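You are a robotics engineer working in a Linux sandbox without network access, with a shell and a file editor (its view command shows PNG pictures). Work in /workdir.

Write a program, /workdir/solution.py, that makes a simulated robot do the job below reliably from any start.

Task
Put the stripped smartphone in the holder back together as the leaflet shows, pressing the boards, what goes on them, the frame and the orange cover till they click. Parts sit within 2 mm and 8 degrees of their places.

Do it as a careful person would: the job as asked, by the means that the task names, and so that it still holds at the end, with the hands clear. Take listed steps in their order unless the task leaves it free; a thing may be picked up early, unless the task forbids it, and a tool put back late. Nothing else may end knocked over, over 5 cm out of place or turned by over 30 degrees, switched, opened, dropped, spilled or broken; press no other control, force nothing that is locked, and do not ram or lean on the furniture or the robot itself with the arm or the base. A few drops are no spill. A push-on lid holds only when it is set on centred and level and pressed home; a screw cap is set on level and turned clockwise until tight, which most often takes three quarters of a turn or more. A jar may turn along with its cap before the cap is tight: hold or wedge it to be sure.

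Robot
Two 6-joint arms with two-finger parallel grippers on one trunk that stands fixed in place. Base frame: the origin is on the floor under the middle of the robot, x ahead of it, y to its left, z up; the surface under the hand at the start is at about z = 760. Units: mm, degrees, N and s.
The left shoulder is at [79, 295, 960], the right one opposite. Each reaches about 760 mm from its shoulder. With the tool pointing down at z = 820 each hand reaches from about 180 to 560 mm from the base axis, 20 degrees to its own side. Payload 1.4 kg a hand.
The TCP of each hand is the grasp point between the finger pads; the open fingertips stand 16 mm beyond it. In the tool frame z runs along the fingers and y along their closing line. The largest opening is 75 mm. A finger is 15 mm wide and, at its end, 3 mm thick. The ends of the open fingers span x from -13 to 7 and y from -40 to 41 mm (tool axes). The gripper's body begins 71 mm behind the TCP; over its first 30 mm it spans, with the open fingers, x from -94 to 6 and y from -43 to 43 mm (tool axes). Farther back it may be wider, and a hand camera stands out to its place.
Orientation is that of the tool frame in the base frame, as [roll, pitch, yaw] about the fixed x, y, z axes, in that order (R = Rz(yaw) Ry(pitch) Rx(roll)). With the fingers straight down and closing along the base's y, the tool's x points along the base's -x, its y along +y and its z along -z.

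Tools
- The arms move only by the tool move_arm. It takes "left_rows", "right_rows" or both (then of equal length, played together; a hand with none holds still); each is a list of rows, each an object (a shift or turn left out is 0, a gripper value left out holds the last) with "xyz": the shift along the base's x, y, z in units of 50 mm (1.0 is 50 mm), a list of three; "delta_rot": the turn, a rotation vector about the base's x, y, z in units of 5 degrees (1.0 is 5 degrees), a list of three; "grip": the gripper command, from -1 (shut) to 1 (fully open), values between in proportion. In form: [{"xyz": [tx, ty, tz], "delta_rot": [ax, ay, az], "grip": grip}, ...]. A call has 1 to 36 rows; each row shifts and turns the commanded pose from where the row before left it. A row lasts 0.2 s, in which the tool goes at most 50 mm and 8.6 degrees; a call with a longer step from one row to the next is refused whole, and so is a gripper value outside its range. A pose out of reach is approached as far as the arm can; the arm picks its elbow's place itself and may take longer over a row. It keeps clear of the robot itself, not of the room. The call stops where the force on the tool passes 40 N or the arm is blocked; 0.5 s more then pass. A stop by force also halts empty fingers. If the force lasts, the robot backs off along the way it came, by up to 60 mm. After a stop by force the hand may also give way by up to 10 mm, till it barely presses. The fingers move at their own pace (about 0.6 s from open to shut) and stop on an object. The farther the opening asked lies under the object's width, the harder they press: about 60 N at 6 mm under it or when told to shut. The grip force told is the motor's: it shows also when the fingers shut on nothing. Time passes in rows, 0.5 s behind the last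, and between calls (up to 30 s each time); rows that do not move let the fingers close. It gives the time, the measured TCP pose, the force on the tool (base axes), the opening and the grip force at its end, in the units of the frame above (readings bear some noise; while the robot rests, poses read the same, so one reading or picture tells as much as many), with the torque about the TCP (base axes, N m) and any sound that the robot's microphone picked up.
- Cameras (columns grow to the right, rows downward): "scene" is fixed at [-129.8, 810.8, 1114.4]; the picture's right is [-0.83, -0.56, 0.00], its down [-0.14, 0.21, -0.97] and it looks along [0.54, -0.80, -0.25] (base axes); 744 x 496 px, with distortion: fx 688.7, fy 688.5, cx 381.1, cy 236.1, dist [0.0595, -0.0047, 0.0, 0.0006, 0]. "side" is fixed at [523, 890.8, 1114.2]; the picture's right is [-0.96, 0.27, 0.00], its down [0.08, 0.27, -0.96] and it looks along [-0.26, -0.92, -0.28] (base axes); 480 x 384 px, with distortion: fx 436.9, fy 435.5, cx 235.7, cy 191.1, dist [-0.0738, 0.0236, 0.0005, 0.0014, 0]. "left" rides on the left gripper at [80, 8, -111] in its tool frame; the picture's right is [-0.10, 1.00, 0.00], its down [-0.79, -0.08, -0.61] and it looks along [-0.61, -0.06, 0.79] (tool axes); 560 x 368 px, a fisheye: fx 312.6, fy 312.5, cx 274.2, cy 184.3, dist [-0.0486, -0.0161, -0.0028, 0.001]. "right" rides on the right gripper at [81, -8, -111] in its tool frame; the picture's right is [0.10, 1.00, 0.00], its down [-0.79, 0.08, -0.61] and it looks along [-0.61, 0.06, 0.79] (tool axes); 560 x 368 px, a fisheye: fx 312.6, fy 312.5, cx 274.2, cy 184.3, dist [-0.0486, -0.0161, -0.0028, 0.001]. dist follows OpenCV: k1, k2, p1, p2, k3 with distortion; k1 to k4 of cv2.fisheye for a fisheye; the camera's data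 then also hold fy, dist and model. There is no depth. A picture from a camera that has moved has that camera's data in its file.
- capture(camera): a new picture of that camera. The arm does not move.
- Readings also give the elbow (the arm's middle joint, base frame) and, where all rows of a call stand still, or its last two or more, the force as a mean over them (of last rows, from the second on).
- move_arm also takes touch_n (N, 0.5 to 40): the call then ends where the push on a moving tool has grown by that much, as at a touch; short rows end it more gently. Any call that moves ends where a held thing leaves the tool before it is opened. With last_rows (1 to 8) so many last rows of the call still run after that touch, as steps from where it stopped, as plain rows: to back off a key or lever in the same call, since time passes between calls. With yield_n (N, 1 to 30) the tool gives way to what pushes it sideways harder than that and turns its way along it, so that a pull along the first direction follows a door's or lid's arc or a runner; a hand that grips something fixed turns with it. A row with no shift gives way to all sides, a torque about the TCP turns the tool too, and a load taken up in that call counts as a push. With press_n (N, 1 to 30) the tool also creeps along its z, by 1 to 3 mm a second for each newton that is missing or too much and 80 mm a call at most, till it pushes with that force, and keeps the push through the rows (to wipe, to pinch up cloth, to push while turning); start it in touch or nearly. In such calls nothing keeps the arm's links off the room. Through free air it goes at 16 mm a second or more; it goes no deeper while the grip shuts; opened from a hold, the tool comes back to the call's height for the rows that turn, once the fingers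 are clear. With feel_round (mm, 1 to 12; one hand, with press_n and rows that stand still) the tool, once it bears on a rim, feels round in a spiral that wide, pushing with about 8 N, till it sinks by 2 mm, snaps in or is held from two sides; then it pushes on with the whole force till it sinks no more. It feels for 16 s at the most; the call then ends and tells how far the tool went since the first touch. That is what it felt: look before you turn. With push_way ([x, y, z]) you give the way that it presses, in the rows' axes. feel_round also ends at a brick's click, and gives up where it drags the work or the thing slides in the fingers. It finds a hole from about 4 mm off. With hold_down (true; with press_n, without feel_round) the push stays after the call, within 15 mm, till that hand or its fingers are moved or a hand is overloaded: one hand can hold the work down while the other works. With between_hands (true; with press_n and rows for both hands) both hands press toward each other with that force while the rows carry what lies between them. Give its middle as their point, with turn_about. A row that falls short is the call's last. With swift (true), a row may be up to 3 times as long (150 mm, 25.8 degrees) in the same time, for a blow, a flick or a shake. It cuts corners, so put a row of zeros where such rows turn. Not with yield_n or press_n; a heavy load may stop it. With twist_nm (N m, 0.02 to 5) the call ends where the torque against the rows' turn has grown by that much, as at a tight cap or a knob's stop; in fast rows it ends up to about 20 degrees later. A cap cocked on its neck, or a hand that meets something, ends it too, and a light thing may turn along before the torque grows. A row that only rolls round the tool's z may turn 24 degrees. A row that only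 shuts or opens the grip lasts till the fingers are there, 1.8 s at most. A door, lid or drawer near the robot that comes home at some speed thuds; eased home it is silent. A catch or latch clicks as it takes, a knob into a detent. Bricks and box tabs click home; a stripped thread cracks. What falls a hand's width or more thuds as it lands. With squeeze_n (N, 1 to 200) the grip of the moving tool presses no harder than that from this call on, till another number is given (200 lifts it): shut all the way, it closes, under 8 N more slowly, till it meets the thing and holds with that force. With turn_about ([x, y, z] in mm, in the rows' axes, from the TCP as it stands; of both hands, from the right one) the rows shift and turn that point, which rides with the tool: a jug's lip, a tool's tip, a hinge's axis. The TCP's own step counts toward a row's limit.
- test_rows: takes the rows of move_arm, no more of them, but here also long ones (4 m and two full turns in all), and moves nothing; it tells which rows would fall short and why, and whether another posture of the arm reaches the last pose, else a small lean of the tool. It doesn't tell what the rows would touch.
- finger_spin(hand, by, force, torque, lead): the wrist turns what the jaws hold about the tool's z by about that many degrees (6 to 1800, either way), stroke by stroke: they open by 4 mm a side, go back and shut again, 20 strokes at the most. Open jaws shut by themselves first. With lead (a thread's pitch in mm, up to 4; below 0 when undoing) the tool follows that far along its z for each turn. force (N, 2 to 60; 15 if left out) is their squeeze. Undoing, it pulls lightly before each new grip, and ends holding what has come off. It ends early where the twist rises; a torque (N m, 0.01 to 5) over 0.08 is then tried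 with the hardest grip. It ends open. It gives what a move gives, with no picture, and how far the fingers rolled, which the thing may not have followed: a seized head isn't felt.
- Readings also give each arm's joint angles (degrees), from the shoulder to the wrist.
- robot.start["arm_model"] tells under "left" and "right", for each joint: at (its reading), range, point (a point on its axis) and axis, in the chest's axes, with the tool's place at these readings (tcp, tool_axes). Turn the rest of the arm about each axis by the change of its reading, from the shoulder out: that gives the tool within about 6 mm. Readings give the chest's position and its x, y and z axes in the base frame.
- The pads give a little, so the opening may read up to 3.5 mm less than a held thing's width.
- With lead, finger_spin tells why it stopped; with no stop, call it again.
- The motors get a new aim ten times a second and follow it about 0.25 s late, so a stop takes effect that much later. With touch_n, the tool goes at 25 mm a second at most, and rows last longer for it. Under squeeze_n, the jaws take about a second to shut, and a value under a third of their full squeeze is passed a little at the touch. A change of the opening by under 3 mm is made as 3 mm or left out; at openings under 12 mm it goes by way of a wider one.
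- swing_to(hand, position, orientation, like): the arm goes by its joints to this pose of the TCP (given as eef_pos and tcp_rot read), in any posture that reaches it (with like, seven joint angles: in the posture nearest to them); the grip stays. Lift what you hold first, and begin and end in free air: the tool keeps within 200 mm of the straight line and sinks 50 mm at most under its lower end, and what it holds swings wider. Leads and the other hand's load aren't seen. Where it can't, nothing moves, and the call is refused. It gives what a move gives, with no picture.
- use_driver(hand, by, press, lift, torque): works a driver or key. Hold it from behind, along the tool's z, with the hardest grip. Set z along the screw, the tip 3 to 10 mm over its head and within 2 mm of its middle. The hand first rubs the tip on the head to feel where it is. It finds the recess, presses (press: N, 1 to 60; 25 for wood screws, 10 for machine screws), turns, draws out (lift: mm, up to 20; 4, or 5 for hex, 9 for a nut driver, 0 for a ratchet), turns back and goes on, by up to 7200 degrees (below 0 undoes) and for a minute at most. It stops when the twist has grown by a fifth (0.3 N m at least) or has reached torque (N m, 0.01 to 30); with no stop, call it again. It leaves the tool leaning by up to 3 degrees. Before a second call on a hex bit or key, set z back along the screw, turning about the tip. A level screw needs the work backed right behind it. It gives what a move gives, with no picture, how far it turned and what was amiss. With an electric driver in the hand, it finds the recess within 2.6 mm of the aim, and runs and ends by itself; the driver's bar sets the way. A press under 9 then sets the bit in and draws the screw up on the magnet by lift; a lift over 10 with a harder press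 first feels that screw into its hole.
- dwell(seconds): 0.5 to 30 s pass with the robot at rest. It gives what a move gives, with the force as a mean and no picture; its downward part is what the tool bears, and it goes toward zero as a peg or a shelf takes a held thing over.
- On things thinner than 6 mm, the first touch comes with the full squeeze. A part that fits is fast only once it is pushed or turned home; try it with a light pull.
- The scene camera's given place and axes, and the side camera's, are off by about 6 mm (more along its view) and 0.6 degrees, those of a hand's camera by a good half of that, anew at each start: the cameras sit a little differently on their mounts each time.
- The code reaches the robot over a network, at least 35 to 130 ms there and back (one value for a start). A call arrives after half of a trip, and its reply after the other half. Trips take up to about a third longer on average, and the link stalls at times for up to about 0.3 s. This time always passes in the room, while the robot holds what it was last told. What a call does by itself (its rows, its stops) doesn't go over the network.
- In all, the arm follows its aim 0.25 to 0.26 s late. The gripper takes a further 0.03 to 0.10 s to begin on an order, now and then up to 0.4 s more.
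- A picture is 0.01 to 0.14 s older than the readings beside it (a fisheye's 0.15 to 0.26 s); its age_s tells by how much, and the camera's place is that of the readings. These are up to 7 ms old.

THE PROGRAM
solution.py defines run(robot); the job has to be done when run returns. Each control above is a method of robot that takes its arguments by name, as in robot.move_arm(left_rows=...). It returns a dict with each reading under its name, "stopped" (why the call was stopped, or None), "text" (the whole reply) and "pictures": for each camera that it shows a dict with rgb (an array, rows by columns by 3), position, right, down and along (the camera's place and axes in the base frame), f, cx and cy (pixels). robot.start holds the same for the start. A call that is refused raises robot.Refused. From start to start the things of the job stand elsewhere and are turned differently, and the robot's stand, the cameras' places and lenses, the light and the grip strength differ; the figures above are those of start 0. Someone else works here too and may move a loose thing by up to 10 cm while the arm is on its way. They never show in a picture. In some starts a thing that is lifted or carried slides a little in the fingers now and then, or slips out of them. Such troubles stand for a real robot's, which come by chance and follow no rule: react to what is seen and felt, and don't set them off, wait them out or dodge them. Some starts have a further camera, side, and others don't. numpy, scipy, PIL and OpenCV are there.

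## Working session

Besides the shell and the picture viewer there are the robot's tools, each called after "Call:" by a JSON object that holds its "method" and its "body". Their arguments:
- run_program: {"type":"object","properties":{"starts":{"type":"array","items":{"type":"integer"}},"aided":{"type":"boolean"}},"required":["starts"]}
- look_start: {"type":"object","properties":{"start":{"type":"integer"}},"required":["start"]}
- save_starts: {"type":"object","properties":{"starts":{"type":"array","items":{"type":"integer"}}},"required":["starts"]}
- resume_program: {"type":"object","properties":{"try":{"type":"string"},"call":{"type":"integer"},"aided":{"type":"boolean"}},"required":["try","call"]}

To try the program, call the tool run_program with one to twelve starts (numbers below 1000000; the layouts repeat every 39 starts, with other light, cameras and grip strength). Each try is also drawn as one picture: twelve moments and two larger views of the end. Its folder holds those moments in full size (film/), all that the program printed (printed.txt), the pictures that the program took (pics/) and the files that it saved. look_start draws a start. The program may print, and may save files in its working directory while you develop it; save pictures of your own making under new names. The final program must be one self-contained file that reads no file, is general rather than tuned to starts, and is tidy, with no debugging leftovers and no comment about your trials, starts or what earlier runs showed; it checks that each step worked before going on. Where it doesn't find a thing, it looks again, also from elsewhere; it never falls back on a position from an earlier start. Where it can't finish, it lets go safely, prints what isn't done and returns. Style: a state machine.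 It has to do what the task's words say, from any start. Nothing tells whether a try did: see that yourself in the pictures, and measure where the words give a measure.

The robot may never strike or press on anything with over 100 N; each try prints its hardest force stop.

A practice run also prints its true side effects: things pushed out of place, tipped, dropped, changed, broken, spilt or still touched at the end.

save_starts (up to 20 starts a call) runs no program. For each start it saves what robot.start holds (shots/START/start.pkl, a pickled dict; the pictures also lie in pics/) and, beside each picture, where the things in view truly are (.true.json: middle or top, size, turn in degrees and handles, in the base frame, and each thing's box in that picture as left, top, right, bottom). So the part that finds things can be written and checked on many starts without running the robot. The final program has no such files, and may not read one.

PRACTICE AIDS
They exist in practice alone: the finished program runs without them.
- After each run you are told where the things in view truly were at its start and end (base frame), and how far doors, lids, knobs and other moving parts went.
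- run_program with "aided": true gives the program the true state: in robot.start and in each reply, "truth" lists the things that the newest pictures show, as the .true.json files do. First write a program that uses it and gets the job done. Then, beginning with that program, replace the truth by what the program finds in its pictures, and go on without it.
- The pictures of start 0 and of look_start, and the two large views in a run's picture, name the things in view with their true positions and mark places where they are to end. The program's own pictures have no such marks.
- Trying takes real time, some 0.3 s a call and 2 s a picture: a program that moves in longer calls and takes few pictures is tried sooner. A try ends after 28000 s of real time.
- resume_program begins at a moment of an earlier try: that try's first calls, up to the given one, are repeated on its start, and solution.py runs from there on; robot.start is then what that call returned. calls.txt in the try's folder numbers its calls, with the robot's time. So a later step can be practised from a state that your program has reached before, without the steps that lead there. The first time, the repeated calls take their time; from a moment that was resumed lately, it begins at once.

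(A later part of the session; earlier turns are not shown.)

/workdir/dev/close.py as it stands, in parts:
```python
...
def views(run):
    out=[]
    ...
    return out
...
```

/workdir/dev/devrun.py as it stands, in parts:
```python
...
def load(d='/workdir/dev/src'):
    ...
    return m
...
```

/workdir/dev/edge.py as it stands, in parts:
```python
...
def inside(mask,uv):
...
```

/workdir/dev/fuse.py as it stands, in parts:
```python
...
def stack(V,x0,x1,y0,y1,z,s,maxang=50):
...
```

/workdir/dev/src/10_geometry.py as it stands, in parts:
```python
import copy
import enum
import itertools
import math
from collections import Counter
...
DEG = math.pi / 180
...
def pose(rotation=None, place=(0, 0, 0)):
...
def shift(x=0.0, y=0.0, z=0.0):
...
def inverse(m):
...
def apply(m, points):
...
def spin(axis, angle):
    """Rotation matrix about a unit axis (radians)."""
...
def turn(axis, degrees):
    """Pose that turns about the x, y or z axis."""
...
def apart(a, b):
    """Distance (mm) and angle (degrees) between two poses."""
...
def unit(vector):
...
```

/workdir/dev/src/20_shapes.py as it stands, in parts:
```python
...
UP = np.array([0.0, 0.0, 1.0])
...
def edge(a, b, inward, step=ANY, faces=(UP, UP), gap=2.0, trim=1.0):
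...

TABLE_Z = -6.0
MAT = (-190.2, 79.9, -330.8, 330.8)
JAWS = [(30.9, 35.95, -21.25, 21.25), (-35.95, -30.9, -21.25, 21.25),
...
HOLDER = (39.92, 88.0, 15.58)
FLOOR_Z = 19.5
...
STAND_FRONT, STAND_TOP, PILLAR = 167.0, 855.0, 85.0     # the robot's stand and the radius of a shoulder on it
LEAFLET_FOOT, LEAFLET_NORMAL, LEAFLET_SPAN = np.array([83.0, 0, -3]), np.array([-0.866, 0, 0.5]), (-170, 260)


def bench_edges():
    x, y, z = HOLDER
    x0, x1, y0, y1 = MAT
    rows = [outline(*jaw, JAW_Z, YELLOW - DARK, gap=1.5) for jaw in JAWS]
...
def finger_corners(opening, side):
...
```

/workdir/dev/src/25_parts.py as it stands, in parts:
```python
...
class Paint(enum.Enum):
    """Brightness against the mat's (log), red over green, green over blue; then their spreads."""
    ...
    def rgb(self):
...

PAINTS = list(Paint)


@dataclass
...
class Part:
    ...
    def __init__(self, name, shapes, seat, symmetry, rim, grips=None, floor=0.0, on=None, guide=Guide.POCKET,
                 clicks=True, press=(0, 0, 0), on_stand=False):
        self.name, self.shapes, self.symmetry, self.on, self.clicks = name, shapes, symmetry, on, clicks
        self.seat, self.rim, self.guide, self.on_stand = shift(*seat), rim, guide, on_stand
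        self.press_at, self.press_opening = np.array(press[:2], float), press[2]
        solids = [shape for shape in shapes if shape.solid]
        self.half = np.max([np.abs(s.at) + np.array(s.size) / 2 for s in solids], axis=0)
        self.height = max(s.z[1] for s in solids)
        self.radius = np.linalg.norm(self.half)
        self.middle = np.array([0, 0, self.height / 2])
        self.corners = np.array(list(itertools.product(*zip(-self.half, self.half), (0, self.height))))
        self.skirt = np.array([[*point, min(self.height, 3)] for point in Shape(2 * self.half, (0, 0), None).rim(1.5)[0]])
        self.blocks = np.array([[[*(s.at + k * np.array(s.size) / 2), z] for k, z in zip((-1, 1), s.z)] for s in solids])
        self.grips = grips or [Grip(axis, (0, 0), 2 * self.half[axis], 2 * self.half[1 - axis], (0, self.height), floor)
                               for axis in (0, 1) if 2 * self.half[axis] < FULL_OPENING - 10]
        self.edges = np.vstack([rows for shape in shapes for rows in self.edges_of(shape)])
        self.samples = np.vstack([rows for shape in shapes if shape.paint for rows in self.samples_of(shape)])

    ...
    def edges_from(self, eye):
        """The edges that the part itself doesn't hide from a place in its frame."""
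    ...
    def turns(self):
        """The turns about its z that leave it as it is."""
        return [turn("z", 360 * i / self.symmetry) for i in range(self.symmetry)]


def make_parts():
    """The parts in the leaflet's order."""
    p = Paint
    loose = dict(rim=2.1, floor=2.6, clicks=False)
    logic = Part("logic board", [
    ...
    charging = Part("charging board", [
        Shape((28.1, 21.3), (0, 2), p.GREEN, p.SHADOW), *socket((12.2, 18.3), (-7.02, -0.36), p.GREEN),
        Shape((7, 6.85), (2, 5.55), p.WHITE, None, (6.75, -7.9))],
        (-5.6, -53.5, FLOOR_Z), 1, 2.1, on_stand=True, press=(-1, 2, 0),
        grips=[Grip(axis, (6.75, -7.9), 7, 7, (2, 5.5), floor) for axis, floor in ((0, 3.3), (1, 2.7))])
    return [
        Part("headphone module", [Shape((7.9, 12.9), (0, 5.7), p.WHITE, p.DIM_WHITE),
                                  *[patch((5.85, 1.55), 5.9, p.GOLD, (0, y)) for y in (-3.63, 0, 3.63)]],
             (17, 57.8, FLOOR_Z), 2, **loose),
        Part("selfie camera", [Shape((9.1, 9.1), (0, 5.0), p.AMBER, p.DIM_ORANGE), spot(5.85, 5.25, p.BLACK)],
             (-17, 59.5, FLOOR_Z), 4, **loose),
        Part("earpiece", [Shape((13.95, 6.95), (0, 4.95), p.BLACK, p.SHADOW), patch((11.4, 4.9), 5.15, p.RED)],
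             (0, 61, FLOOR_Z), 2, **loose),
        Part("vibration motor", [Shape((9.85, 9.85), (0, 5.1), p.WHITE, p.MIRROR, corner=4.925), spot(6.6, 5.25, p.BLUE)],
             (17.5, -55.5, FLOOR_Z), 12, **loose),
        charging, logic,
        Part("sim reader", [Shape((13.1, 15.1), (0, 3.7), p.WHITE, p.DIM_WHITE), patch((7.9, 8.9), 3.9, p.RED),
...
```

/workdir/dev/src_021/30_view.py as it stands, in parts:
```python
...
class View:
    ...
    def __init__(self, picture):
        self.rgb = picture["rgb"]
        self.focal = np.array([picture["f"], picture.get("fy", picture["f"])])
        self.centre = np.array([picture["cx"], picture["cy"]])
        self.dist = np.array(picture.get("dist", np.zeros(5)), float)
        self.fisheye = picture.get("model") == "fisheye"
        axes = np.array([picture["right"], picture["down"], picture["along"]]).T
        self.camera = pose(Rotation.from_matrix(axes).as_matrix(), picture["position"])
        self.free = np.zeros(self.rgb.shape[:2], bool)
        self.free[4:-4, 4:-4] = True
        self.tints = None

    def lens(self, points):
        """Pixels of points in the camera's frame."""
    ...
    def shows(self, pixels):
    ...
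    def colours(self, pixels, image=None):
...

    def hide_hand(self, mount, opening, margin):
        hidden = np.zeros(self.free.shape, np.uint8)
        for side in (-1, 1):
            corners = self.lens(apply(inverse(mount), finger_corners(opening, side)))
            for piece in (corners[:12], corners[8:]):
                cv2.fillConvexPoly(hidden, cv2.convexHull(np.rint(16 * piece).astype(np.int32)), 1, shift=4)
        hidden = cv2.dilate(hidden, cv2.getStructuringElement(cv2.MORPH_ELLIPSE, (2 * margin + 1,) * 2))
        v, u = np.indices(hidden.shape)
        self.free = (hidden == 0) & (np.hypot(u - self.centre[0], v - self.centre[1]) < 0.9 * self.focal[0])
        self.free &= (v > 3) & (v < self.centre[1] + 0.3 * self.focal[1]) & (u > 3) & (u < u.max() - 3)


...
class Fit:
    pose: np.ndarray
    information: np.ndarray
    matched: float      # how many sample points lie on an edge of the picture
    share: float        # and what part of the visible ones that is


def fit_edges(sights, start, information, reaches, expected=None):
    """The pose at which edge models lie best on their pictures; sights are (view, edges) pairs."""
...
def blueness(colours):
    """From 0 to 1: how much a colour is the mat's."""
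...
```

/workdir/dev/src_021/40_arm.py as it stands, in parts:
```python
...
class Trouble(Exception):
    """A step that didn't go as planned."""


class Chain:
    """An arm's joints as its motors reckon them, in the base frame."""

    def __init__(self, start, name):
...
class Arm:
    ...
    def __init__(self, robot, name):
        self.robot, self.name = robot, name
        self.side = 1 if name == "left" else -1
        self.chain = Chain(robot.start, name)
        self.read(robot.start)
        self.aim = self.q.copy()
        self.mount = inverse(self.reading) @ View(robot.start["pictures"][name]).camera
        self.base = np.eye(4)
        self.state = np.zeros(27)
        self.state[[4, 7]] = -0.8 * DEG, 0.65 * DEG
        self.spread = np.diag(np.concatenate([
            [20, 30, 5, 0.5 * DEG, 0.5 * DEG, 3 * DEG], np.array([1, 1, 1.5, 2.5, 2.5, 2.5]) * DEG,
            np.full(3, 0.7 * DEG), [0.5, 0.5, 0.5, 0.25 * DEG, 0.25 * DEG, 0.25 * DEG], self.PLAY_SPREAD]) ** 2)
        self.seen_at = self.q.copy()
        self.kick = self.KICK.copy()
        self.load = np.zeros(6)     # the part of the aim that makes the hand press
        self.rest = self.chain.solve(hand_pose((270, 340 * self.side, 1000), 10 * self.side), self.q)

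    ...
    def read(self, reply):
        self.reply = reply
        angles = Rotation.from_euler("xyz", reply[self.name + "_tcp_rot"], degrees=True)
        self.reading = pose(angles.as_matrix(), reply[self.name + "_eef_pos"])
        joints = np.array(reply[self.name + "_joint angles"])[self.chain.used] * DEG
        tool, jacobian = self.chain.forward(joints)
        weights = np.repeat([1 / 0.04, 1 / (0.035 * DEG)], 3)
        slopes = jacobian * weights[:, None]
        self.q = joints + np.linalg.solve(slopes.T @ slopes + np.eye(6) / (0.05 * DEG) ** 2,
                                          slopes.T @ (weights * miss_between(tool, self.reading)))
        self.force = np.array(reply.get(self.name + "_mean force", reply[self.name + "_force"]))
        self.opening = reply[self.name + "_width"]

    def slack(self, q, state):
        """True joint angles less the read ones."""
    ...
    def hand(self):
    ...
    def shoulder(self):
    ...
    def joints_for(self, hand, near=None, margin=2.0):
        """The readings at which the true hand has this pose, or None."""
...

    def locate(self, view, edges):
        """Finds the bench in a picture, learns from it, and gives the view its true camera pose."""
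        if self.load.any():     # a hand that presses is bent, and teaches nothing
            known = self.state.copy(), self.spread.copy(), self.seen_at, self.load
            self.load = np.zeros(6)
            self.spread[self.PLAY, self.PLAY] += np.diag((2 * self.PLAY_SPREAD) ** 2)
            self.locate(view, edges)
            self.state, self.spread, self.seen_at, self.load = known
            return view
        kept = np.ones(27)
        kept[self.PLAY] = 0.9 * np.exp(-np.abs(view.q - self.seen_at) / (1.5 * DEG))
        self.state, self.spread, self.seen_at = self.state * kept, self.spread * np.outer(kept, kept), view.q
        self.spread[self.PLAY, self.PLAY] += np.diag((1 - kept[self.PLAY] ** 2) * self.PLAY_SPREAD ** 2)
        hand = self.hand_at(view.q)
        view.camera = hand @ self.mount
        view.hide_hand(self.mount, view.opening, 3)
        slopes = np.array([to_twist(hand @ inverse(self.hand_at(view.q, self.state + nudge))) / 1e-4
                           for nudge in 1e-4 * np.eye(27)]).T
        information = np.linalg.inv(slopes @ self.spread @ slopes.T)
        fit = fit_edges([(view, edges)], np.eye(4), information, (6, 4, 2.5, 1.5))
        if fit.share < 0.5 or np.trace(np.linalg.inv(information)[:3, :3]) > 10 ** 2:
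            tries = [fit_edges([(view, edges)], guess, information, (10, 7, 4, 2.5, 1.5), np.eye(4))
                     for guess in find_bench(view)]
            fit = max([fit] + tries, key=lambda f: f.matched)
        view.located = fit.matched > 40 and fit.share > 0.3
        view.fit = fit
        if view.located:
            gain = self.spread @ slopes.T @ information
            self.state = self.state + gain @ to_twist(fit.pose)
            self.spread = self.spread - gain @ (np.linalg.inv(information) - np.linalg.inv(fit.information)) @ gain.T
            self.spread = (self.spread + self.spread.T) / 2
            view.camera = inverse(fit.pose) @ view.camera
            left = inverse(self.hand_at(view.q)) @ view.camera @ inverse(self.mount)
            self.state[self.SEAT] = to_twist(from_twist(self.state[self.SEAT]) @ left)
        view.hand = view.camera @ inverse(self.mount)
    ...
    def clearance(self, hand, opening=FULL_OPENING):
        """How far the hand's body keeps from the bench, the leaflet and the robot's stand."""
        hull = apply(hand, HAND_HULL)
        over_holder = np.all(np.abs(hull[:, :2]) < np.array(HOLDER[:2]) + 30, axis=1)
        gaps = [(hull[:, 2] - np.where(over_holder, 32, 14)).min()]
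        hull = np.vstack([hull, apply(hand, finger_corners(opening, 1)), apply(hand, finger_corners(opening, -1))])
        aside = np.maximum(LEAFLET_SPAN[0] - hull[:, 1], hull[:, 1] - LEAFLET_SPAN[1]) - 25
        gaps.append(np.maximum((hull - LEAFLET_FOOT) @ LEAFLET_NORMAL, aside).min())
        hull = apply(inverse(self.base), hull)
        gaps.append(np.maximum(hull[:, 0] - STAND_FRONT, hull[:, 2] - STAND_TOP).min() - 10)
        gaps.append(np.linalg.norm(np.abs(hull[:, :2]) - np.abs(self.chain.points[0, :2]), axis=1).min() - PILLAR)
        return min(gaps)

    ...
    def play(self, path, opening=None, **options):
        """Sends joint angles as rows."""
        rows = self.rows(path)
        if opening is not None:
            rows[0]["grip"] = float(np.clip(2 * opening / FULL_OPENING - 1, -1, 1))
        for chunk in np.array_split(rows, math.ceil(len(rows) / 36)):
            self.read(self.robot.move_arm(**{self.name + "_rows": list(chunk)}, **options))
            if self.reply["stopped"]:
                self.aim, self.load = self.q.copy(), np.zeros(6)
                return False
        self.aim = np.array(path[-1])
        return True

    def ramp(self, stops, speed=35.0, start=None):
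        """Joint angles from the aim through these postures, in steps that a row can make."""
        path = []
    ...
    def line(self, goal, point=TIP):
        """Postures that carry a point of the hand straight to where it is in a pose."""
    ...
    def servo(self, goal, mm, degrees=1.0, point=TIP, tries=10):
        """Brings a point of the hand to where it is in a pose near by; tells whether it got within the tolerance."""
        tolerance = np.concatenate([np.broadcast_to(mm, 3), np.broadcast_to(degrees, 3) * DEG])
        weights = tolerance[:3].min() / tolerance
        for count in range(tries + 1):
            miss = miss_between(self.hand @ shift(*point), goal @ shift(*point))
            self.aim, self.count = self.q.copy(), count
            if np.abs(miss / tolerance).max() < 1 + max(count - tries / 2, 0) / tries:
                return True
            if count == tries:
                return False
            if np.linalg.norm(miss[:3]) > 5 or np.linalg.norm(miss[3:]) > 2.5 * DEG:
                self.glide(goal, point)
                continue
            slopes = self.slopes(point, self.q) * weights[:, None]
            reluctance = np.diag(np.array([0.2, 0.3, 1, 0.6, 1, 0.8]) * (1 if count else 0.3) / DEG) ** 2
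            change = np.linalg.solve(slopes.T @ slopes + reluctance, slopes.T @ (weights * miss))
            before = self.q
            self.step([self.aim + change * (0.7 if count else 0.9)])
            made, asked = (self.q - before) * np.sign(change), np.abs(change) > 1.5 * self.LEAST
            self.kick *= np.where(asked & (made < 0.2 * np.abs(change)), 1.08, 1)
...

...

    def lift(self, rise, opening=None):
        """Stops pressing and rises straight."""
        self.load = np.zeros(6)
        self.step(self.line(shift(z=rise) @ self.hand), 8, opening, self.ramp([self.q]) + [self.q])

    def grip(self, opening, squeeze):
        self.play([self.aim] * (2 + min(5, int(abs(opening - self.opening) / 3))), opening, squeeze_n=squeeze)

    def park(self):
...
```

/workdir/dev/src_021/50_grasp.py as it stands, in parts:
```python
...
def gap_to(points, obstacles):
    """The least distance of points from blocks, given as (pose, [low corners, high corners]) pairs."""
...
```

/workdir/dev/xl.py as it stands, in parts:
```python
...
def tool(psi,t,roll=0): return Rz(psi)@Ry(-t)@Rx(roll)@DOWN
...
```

```bash
cd /workdir/dev; python3 - <<'EOF'
def sub(f,a,b,n=1):
    s=open('src/'+f).read(); assert a in s,(f,a); open('src/'+f,'w').write(s.replace(a,b,n))
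sub('25_parts.py','''clicks=True, press=(0, 0, 0), on_stand=False):''','''clicks=True, press=(0, 0, 0), on_stand=False, jack=False):''')
sub('25_parts.py','''        self.press_at, self.press_opening = np.array(press[:2], float), press[2]
''','''        self.press_at, self.press_opening = np.array(press[:2], float), press[2]
        self.jack = jack        # only a hole in its +y face tells its ends apart
''')
sub('25_parts.py','''(17, 57.8, FLOOR_Z), 2, **loose)''','''(17, 57.8, FLOOR_Z), 1, jack=True, **loose)''')
sub('25_parts.py','''        self.middle = np.array([0, 0, self.height / 2])
''','''        self.small = self.radius < 12
        self.middle = np.array([0, 0, self.height / 2])
''')
sub('25_parts.py','''        return [turn("z", 360 * i / self.symmetry) for i in range(self.symmetry)]
''','''        return [turn("z", 360 * i / self.symmetry) for i in range(self.symmetry)]

    def facings(self):
        """The rotations that lay it on each of its faces, the upright one first."""
        sides = [turn("x", 90), turn("x", 180)] + [turn("y", 90)] * (self.symmetry < 4)
        return [np.eye(4)] + sides * int(self.small)
''')
sub('25_parts.py','''PAINTS = list(Paint)
''','''PAINTS = list(Paint)
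TINTS = np.float32([paint.value for paint in PAINTS]).reshape(-1, 2, 3)
''')
# ---- view
sub('30_view.py','''    def hide_hand(self, mount, opening, margin):
        hidden = np.zeros(self.free.shape, np.uint8)
        for side in (-1, 1):
            corners = self.lens(apply(inverse(mount), finger_corners(opening, side)))
            for piece in (corners[:12], corners[8:]):
                cv2.fillConvexPoly(hidden, cv2.convexHull(np.rint(16 * piece).astype(np.int32)), 1, shift=4)
''','''    def hide_hand(self, mount, margin, cargo=()):
        """Leaves out what the fingers, and any convex things in them, cover."""
        hidden = np.zeros(self.free.shape, np.uint8)
        fingers = [finger_corners(self.opening, side) for side in (-1, 1)]
        for piece in [*(f[:12] for f in fingers), *(f[8:] for f in fingers), *cargo]:
            corners = self.lens(apply(inverse(mount), piece))
            cv2.fillConvexPoly(hidden, cv2.convexHull(np.rint(16 * corners).astype(np.int32)), 1, shift=4)
''')
sub('30_view.py','''        self.tints = None
''','''        self.q = self.opening = self.hand = None

    @functools.cached_property
    def tints(self):
        """Its colours as Paint gives them, with the mat as the standard of light."""
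        image = self.rgb.astype(np.float32)
        mat = (blueness(image) > 0.9) & self.free
        if mat.sum() < 200:
            mat = self.free
        else:
            cast = np.median(image[mat][:, 1] / image[mat][:, 2]) / 0.84
            image *= np.float32([1 / cast, 1, cast])
        light = image[..., 1:].mean(2)
        total, share = (cv2.GaussianBlur(cv2.resize(np.float32(a), None, fx=1 / 8, fy=1 / 8, interpolation=cv2.INTER_AREA),
                                         (0, 0), 3) for a in (light * mat, mat))
        level = cv2.resize((total + 0.02 * np.median(light[mat])) / (share + 0.02), light.shape[::-1])
        red, green, blue = np.moveaxis(image / (level[..., None] + 1), 2, 0)
        whole = red + green + blue + 0.2
        return np.dstack([np.log(whole / 3), (red - green) / whole, (green - blue) / whole]).astype(np.float32)

    @property
    def eye(self):
        return self.camera[:3, 3]
''')
sub('10_geometry.py','import enum\n','import enum\nimport functools\n')
EOF
cat > src/35_find.py <<'EOF'


# ---------------------------------------------------------------- finding parts

def over_mat(points):
    """How far points lie within the mat's outline (negative outside)."""
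    x, y = points[..., 0], points[..., 1]
    return np.minimum(np.minimum(x - MAT[0], MAT[1] - x), np.minimum(y - MAT[2], MAT[3] - y))


def over_holder(point, margin=0.0):
    return bool(np.all(np.abs(point[:2]) < np.array(HOLDER[:2]) + margin))


def likeness(tint, paint):
    """From 0 to 1: how much tints are those of a paint, given by its number."""
    return np.exp(-0.5 * (((tint - TINTS[paint, 0]) / TINTS[paint, 1]) ** 2).sum(-1))


class Plan:
    """A view as seen from straight above, with each cell's evidence for each paint."""

    def __init__(self, view, middle, reach, cell, hidden=(), height=0.0):
        self.eye, self.cell, self.height = view.eye, cell, height
        x, y = (np.arange(m - r, m + r, cell) for m, r in zip(middle[:2], np.broadcast_to(reach, 2)))
        self.origin = np.array([x[0], y[0]])
        grid = np.stack(np.broadcast_arrays(x[:, None], y[None], height), -1)
        pixels = view.pixels(grid)
        self.tint, self.seen = view.colours(pixels, view.tints), view.shows(pixels)
        self.seen[[0, -1]] = self.seen[:, [0, -1]] = False
        ground = self.eye + (grid - self.eye) * self.eye[2] / (self.eye[2] - height)
        depth = over_mat(ground)
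        mat, table, wood = (likeness(self.tint, PAINTS.index(p)) for p in (Paint.MAT, Paint.TABLE, Paint.WOOD))
        self.plain = np.maximum(mat * (depth > -8), (depth < 6) * np.maximum(table, wood))
        self.plain[self.cover(HOLDER_CORNERS)] = 0.08
        self.seen &= (ground[..., 0] > TABLE_EDGE) & ~self.cover(LEAFLET_CORNERS)
        for corners in hidden:
            self.seen &= ~self.cover(corners)
        self.layers = {}

    def cells(self, points):
        scale = (self.eye[2] - self.height) / (self.eye[2] - points[..., 2:])
        return (self.eye[:2] + (points[..., :2] - self.eye[:2]) * scale - self.origin) / self.cell

    def cover(self, points):
        """The cells behind a convex thing."""
        mask = np.zeros(self.seen.shape, np.uint8)
        cv2.fillConvexPoly(mask, cv2.convexHull(np.rint(self.cells(points)[:, ::-1]).astype(np.int32)), 1)
        return mask > 0

    def evidence(self, paint):
        if paint not in self.layers:
            self.layers[paint] = self.seen * np.log((likeness(self.tint, paint) + 0.015) / (self.plain + 0.04))
        return self.layers[paint]

    def weigh(self, part, poses, shifts):
        """The evidence for a part at each pose (rows) moved by each level shift (columns), and how much of it is seen."""
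        paints, layer = np.unique(part.samples[:, 7].astype(int), return_inverse=True)
        layers = np.float32([self.evidence(paint) for paint in paints])
        scores, shares = np.zeros((2, len(poses), len(shifts)))
        for row, placed in enumerate(poses):
            points, normals = apply(placed, part.samples[:, :3]), part.samples[:, 3:6] @ placed[:3, :3].T
            sight = self.eye - points - [*shifts.mean(0), 0]
            areas = part.samples[:, 6] * (sight * normals).sum(1) / sight[:, 2] * np.where(normals[:, 2] > 0.5, 1, 0.5)
            facing = areas > 0.1 * part.samples[:, 6]
            points, areas = points[facing], areas[facing] / areas[facing].sum()
            scale, cells = (self.eye[2] - self.height) / (self.eye[2] - points[:, 2]) / self.cell, self.cells(points)
            u, v = (np.clip((cells[:, i] + shifts[:, i, None] * scale + 0.5).astype(int), 0, size - 1)
                    for i, size in enumerate(self.seen.shape))
            scores[row], shares[row] = layers[layer[facing], u, v] @ areas, self.seen[u, v] @ areas
        return scores, shares


class Chart(Plan):
    """The whole bench from straight above, pieced together from many views."""

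    def __init__(self, views, paints, hidden):
        self.layers, total = dict.fromkeys(paints, 0.0), 1e-6
        for view in views:
            plan = Plan(view, (-60, 0), (165, 370), 1.6, hidden, 5.0)
            places = np.moveaxis(np.indices(plan.seen.shape), 0, -1) * plan.cell + plan.origin
            weight = plan.seen * (200 ** 2 / (((places - view.eye[:2]) ** 2).sum(-1) + view.eye[2] ** 2)) ** 2
            total = total + weight
            for paint in paints:
                self.layers[paint] = self.layers[paint] + weight * plan.evidence(paint)
        self.layers = {paint: np.float32(layer / total) for paint, layer in self.layers.items()}
        self.eye, self.cell, self.height, self.origin = np.array([0, 0, 1e6]), plan.cell, plan.height, plan.origin
        self.seen = total > 0.02

    def likely_places(self, part, facing, count):
        """Where a part that lies on this face may be."""
        best = np.max([self.layers[paint] for paint in set(part.samples[:, 7].astype(int))], axis=0)
        blurred = cv2.GaussianBlur(np.maximum(best, 0), (0, 0), max(1.0, 0.4 * min(part.half) / self.cell))
        stride = int(np.clip(min(part.half) / 4, 1, 3))
        places = np.argwhere(blurred[::stride, ::stride] > 0.12) * stride * self.cell + self.origin
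        if not len(places):
            return []
        places = places[::1 + len(places) // 2500]
        poses = [resting(part, turn("z", bearing) @ facing, (0, 0), 0.0) for bearing in bearings_of(part, facing)]
        scores, found = self.weigh(part, poses, places)[0].max(0), []
        while len(found) < count and scores.max() > -0.3:
            found.append(places[scores.argmax()])
            scores[np.linalg.norm(places - found[-1], axis=1) < max(12, 0.6 * part.radius)] = -math.inf
        return found


def bearings_of(part, facing):
    """Enough bearings to try for a part on this face."""
    span = 360 / part.symmetry if abs(facing[2, 2]) > 0.5 else 360
    return np.linspace(0, span, math.ceil(span / min(20, 300 / part.radius)), endpoint=False)


def levels_at(part, place, reach):
    """The heights of what may bear a part near a place; None stands for leaning on the mat's edge."""
    depth = over_mat(np.asarray(place))
    if over_holder(place):
        return [FLOOR_Z - 3, FLOOR_Z + 1, FLOOR_Z + 6]
    return ([0.0] * int(depth > -reach) + [TABLE_Z] * int(depth < reach - min(part.half))
            + [None] * int(-part.radius - reach < depth < reach) + [STAND_Z] * int(part.on_stand and depth > 0))


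def resting(part, facing, place, level):
    """The pose of a part with this rotation whose middle is over a place."""
    rotation, corners = facing[:3, :3], part.corners - part.middle
    if level is None:
        beyond = np.array([MAT[0] - place[0], place[0] - MAT[1], MAT[2] - place[1], place[1] - MAT[3]])
        outward = np.array([[-1, 0, 0], [1, 0, 0], [0, -1, 0], [0, 1, 0]])[beyond.argmax()]
        extent, thickness, tilt = (corners @ rotation.T @ outward).max(), (corners @ rotation[2]).max(), 0.0
        for _ in range(4):
            tilt = min(50 * DEG, math.atan2(-TABLE_Z, beyond.max() + extent * math.cos(tilt) - thickness * math.sin(tilt)))
        rotation, level = spin(np.cross(UP, outward), tilt) @ rotation, TABLE_Z
    return shift(place[0], place[1], level - (corners @ rotation[2]).min()) @ pose(rotation) @ shift(*-part.middle)


@dataclass
class Find:
    score: float
    pose: np.ndarray
    level: float


def plans_about(views, part, place, reach, hidden=(), count=3):
    """Plans round a place from the views that show it best."""
    ring = np.array([[place[0] + x, place[1] + y, 5.0] for x, y in itertools.product(np.linspace(-1, 1, 3) * part.radius, repeat=2)])
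    merits = [view.shows(view.pixels(ring)).mean() * (200 / np.linalg.norm(view.eye - ring[4])) ** 2 for view in views]
    return [Plan(views[i], place, part.radius + reach + (50 if over_holder(place, 20) else 24), 0.6 if part.small else 1.1, hidden)
            for i in np.argsort(merits)[::-1][:count] if merits[i] > 0.25 * max(merits) > 0]


def search(plans, part, around, reach, bearings, facing, level):
    """The best pose of a part within reach of a place, and the evidence for it."""
    step = np.clip(min(part.half) / 3, 1.4, 4)
    spread = step * np.arange(-(reach // step), reach // step + 1)
    shifts = np.stack(np.meshgrid(spread, spread), -1).reshape(-1, 2)
    fine = np.stack(np.meshgrid(*[np.linspace(-1, 1, 5)] * 2), -1).reshape(-1, 2)
    around, swing = np.array(around[:2], float), np.ptp(bearings) / max(len(bearings) - 1, 1)
    for _ in range(3):
        poses = [resting(part, turn("z", bearing) @ facing, around, level) for bearing in bearings]
        scores, shares = np.sum([plan.weigh(part, poses, shifts) for plan in plans], axis=0)
        scores /= np.maximum(shares, 0.9)
        i, j = np.unravel_index(scores.argmax(), scores.shape)
        around += shifts[j]
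        found = Find(scores[i, j], shift(*shifts[j]) @ poses[i], level)
        bearings, shifts = bearings[i] + swing * np.linspace(-0.7, 0.7, 3 if part.small else 5), step * fine
        step, swing = step / 2.5, swing / 2.5
    depth = over_mat(around)
    if level == 0 and depth < -1.5 or level is None and depth > 2.5 or level == TABLE_Z and depth > 2 - min(part.half):
        found.score -= 0.5      # it couldn't lie so
    return found


def search_lies(plans, part, place, reach, facings):
    """The best way for a part to lie near a place; the plain ways are preferred."""
    finds = []
    for facing, level in itertools.product(facings, levels_at(part, place, reach) if plans else []):
        finds.append(search(plans, part, place, reach, bearings_of(part, facing), facing, level))
        finds[-1].score -= 0.2 * (facing[2, 2] < 0.5) + 0.1 * (level is None) + 0.15 * (part.on_stand and level != STAND_Z)
    return max(finds, key=lambda find: find.score, default=Find(-math.inf, None, None))


def silhouette(part, placed, margin=1.5):
    return apply(placed, part.corners + margin * np.sign(part.corners - part.middle) * [1, 1, 0.3])


def take_stock(views, parts, hidden, shunned):
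    """Finds these parts in the views, the large ones first; shunned are (part, place) pairs known to be wrong."""
    found, hidden = {}, list(hidden)
    for least, all_faces, small in ((0.9, False, False), (1.2, False, True), (0.7, True, True)):
        missing = [part for part in parts if part not in found and (small or not part.small)]
        if not missing:
            continue
        chart = Chart(views, {int(paint) for part in missing for paint in part.samples[:, 7]}, hidden)
        offers = []
        for part in missing:
            facings, places = part.facings()[:4 if all_faces else 1], []
            for facing in facings:
                for place in chart.likely_places(part, facing, 3 if part.small else 2):
                    if all(np.linalg.norm(place - other) > 8 for other in places + [at for p, at in shunned if p is part]):
                        places.append(place)
            for place in places:
                reach = 7 if part.small else 10
                offers.append((search_lies(plans_about(views, part, place, reach, hidden), part, place, reach, facings), part))
        offers = [offer for offer in offers if offer[0].score > least]
        for find, part in sorted(offers, key=lambda offer: -offer[0].score * offer[1].half.prod() ** 0.3):
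            middle = apply(find.pose, part.middle)[None]
            if part not in found and all(gap_to(middle, [(other.pose, p.blocks)]) > 2 for p, other in found.items()):
                found[part] = find
                hidden.append(silhouette(part, find.pose))
    return found


def fit_part(views, part, start, information, reaches=(3, 2, 1.5), expected=None):
    sights = [(view, part.edges_from(apply(inverse(start), view.eye))) for view in views]
    return fit_edges(sights, start, information, reaches, expected)


def resemblance(views, part, placed):
    """From 0 to 1: how well the pictures' colours match those of a part at a pose."""
    points, normals = apply(placed, part.samples[:, :3]), part.samples[:, 3:6] @ placed[:3, :3].T
    total, seen = 0.0, 1e-6
    for view in views:
        pixels = view.pixels(points)
        areas = part.samples[:, 6] * np.maximum((unit(view.eye - points) * normals).sum(1), 0) * view.shows(pixels)
        areas *= np.where(part.samples[:, 5] > 0.5, 1, 0.3)
        total += likeness(view.colours(pixels[None], view.tints)[0], part.samples[:, 7].astype(int)) ** 0.3 @ areas
        seen += areas.sum()
    return total / seen


def best_fit(views, part, expected, information, nudges):
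    """The best of several edge fits, begun at these shifts from where a part is expected."""
    fits = [fit_part(views, part, expected @ shift(*nudge), information, (2.5, 1.5, 1.5), expected) for nudge in nudges]
    for fit in fits:
        fit.resemblance = resemblance(views, part, fit.pose)
    return max(fits, key=lambda f: (f.share + 0.1) * (f.resemblance + 0.1) * (1 - 0.01 * apart(expected, f.pose)[0] ** 2))


def jack_end(views, part, placed):
    """1 or -1 for the end of a part that has the hole; 0 where the views don't tell."""
    votes = 0.0
    for view, end in itertools.product(views, (1, -1)):
        middle = np.array([0, end * part.half[1], 0.48 * part.height])
        sight = apply(inverse(placed), view.eye) - middle
        size = sight[1] * end / (sight @ sight) * view.focal[0]       # pixels a millimetre on that face
        points = middle + np.array([[x, 0, z] for x in (0, -2.8, 2.8) for z in (-0.6, 0, 0.6)])
        pixels = view.pixels(apply(placed, points))
        if size > 0.55 and view.shows(pixels).all():
            light = view.colours(pixels[None])[0].sum(1).reshape(3, 3).mean(1) + 10
            votes += end * size * np.clip(4 * (0.72 - light[0] / light[1:].mean()), -1, 1)
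    return int(np.sign(votes)) if abs(votes) > 0.5 else 0
EOF
python3 - <<'EOF'
def sub(f,a,b,n=1):
    s=open('/workdir/dev/src/'+f).read(); assert a in s,(f,a); open('/workdir/dev/src/'+f,'w').write(s.replace(a,b,n))
sub('20_shapes.py','''TABLE_Z = -6.0
''','''TABLE_Z, TABLE_EDGE, STAND_Z = -6.0, -220.0, 6.8
''')
sub('20_shapes.py','''LEAFLET_FOOT, LEAFLET_NORMAL, LEAFLET_SPAN = np.array([83.0, 0, -3]), np.array([-0.866, 0, 0.5]), (-170, 260)
''','''LEAFLET_FOOT, LEAFLET_NORMAL, LEAFLET_SPAN = np.array([83.0, 0, -3]), np.array([-0.866, 0, 0.5]), (-170, 260)
LEAFLET_CORNERS = np.array([[LEAFLET_FOOT[0] + x, y, z] for x, z in ((0, -3), (35, 57), (200, -3)) for y in LEAFLET_SPAN])
HOLDER_CORNERS = np.array([[x * sx, y * sy, z] for sx, sy in itertools.product((-1, 1), repeat=2)
                           for x, y, z in ((*HOLDER[:2], 0), HOLDER, (36, 77, 22))])
KNOB_CORNERS = np.array(list(itertools.product((-10, 10), (-112, -88), (0, 19))), float)
''')
sub('30_view.py','''    share: float        # and what part of the visible ones that is
''','''    share: float        # and what part of the visible ones that is
    resemblance: float = 0.0
''')
# ---- arm
sub('40_arm.py','''    """A step that didn't go as planned."""
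''','''    """A step that didn't go as planned."""


class Dropped(Trouble):
    """The part has left the fingers."""
''')
sub('40_arm.py','''        self.chain = Chain(robot.start, name)
        self.read(robot.start)
''','''        self.chain = Chain(robot.start, name)
        self.gripped = None     # the opening at which the fingers hold a part
        self.clicked = False
        self.read(robot.start)
''')
sub('40_arm.py','''        self.opening = reply[self.name + "_width"]
''','''        self.opening = reply[self.name + "_width"]
        self.clicked |= "snap" in str(reply.get("heard"))
''')
s=open('/workdir/dev/src/40_arm.py').read()
a=s.index('    def locate(self');b=s.index('        kept = np.ones(27)')
s=s[:a]+'''    def inside(self, view):
        """A view as one of the hand's own frame, for looking at what the fingers hold."""
        view = copy.copy(view)
        view.camera = self.mount
        view.hide_hand(self.mount, 1)
        return view

    def locate(self, view, edges, cargo=()):
        """Finds the bench in a picture, learns from it, and gives the view its true camera pose."""
        if self.load.any():     # a hand that presses is bent, and teaches nothing
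            known = self.state.copy(), self.spread.copy(), self.seen_at, self.load
            self.load = np.zeros(6)
            self.spread[self.PLAY, self.PLAY] += np.diag((2 * self.PLAY_SPREAD) ** 2)
            self.locate(view, edges, cargo)
            self.state, self.spread, self.seen_at, self.load = known
            return view
'''+s[b:]
open('/workdir/dev/src/40_arm.py','w').write(s)
sub('40_arm.py','view.hide_hand(self.mount, view.opening, 3)','view.hide_hand(self.mount, 3, cargo)')
sub('40_arm.py','''        view.located = fit.matched > 40 and fit.share > 0.3
        view.fit = fit
        if view.located:''','''        view.fit = fit      # dev
        if fit.matched > 40 and fit.share > 0.3:''')
sub('40_arm.py','''            if self.reply["stopped"]:
                self.aim, self.load = self.q.copy(), np.zeros(6)
                return False
''','''            if self.reply["stopped"]:
                self.aim, self.load = self.q.copy(), np.zeros(6)
            if self.gripped and (self.opening < self.gripped - 2.5 or "left the tool" in str(self.reply["stopped"])):
                self.aim, self.gripped = self.q.copy(), None
                raise Dropped("the part slipped out of the fingers")
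            if self.reply["stopped"]:
                return False
''')
sub('40_arm.py','''            self.aim, self.count = self.q.copy(), count
''','''            self.aim = self.q.copy()
            self.count = count      # dev
''')
sub('40_arm.py','''    def lift(self, rise, opening=None):
        """Stops pressing and rises straight."""
        self.load = np.zeros(6)
        self.step(self.line(shift(z=rise) @ self.hand), 8, opening, self.ramp([self.q]) + [self.q])

    def grip(self, opening, squeeze):
        self.play([self.aim] * (2 + min(5, int(abs(opening - self.opening) / 3))), opening, squeeze_n=squeeze)
''','''    def lift(self, rise):
        """Stops pressing and rises, straight or, where the arm is too short for that, towards the shoulder."""
        self.load = np.zeros(6)
        inward = unit((self.shoulder - self.hand[:3, 3]) * [1, 1, 0])
        goals = [shift(*(rise * (UP + draw * inward))) @ self.hand for draw in (0, 0.3, 0.8)]
        goal = next((goal for goal in goals if self.joints_for(goal, self.q, 1.0) is not None), goals[0])
        self.step(self.line(goal), 8, None, self.ramp([self.q]) + [self.q])

    def grip(self, opening, squeeze):
        self.gripped = None
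        self.play([self.aim] * (2 + min(5, int(abs(opening - self.opening) / 3))), opening, squeeze_n=squeeze)
''')
sub('40_arm.py','''        over_holder = np.all(np.abs(hull[:, :2]) < np.array(HOLDER[:2]) + 30, axis=1)
        gaps = [(hull[:, 2] - np.where(over_holder, 32, 14)).min()]''','''        near_holder = np.all(np.abs(hull[:, :2]) < np.array(HOLDER[:2]) + 30, axis=1)
        gaps = [(hull[:, 2] - np.where(near_holder, 32, 14)).min()]''')
EOF
```

```text
(no output)
```

```bash
cd /workdir/dev; python3 - <<'EOF'
from pre import *
st=pickle.load(open('/workdir/shots/0/start.pkl','rb'))
for n in ('left','right'):
    c=Chain(st,n);print(c.zero/DEG);print(np.c_[c.points-c.points[0],c.axes]);print(apply(inverse(c.tool),c.points[3:]),c.axes[3:]@c.tool[:3,:3], np.linalg.norm(np.diff(c.points,axis=0),axis=1))
EOF
```

```text
[13.64  9.82 90.58 79.22 89.36 13.52]
[[  0.     0.     0.     0.     0.    -1.  ]
 [ 19.4   -4.69  40.9    0.24   0.97   0.  ]
 [ 63.21 -15.37 301.     0.24   0.97   0.  ]
 [307.93 -74.58 315.8    0.24   0.97   0.  ]
 [346.83 -83.96 242.     0.97  -0.24   0.01]
 [308.53 -75.18 206.5   -0.     0.01   1.  ]]
[[ -43.78   -0.79 -240.35]
 [ -82.42   -9.2  -166.3 ]
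 [ -43.98   -0.04 -131.05]] [[-0.23  0.97 -0.01]
 [-0.97 -0.23 -0.  ]
 [-0.   -0.   -1.  ]] [ 45.51 263.98 252.22  83.95  52.96]
[42.7  14.18 85.33 80.34 90.2  42.36]
[[  0.     0.     0.     0.     0.     1.  ]
 [ 14.69  13.61  40.9   -0.68   0.73   0.  ]
 [ 62.18  57.42 296.9   -0.68   0.73   0.  ]
 [246.91 228.1  315.5   -0.68   0.73   0.  ]
 [276.1  255.01 241.7   -0.73  -0.68  -0.  ]
 [247.31 228.2  206.2    0.    -0.    -1.  ]]
[[ -44.13   -0.25 -240.21]
 [ -73.18   26.53 -166.31]
 [ -44.06   -0.07 -130.91]] [[ 0.67  0.74 -0.  ]
 [ 0.74 -0.67 -0.  ]
 [ 0.   -0.    1.  ]] [ 45.54 264.03 252.19  83.8   52.99]
```

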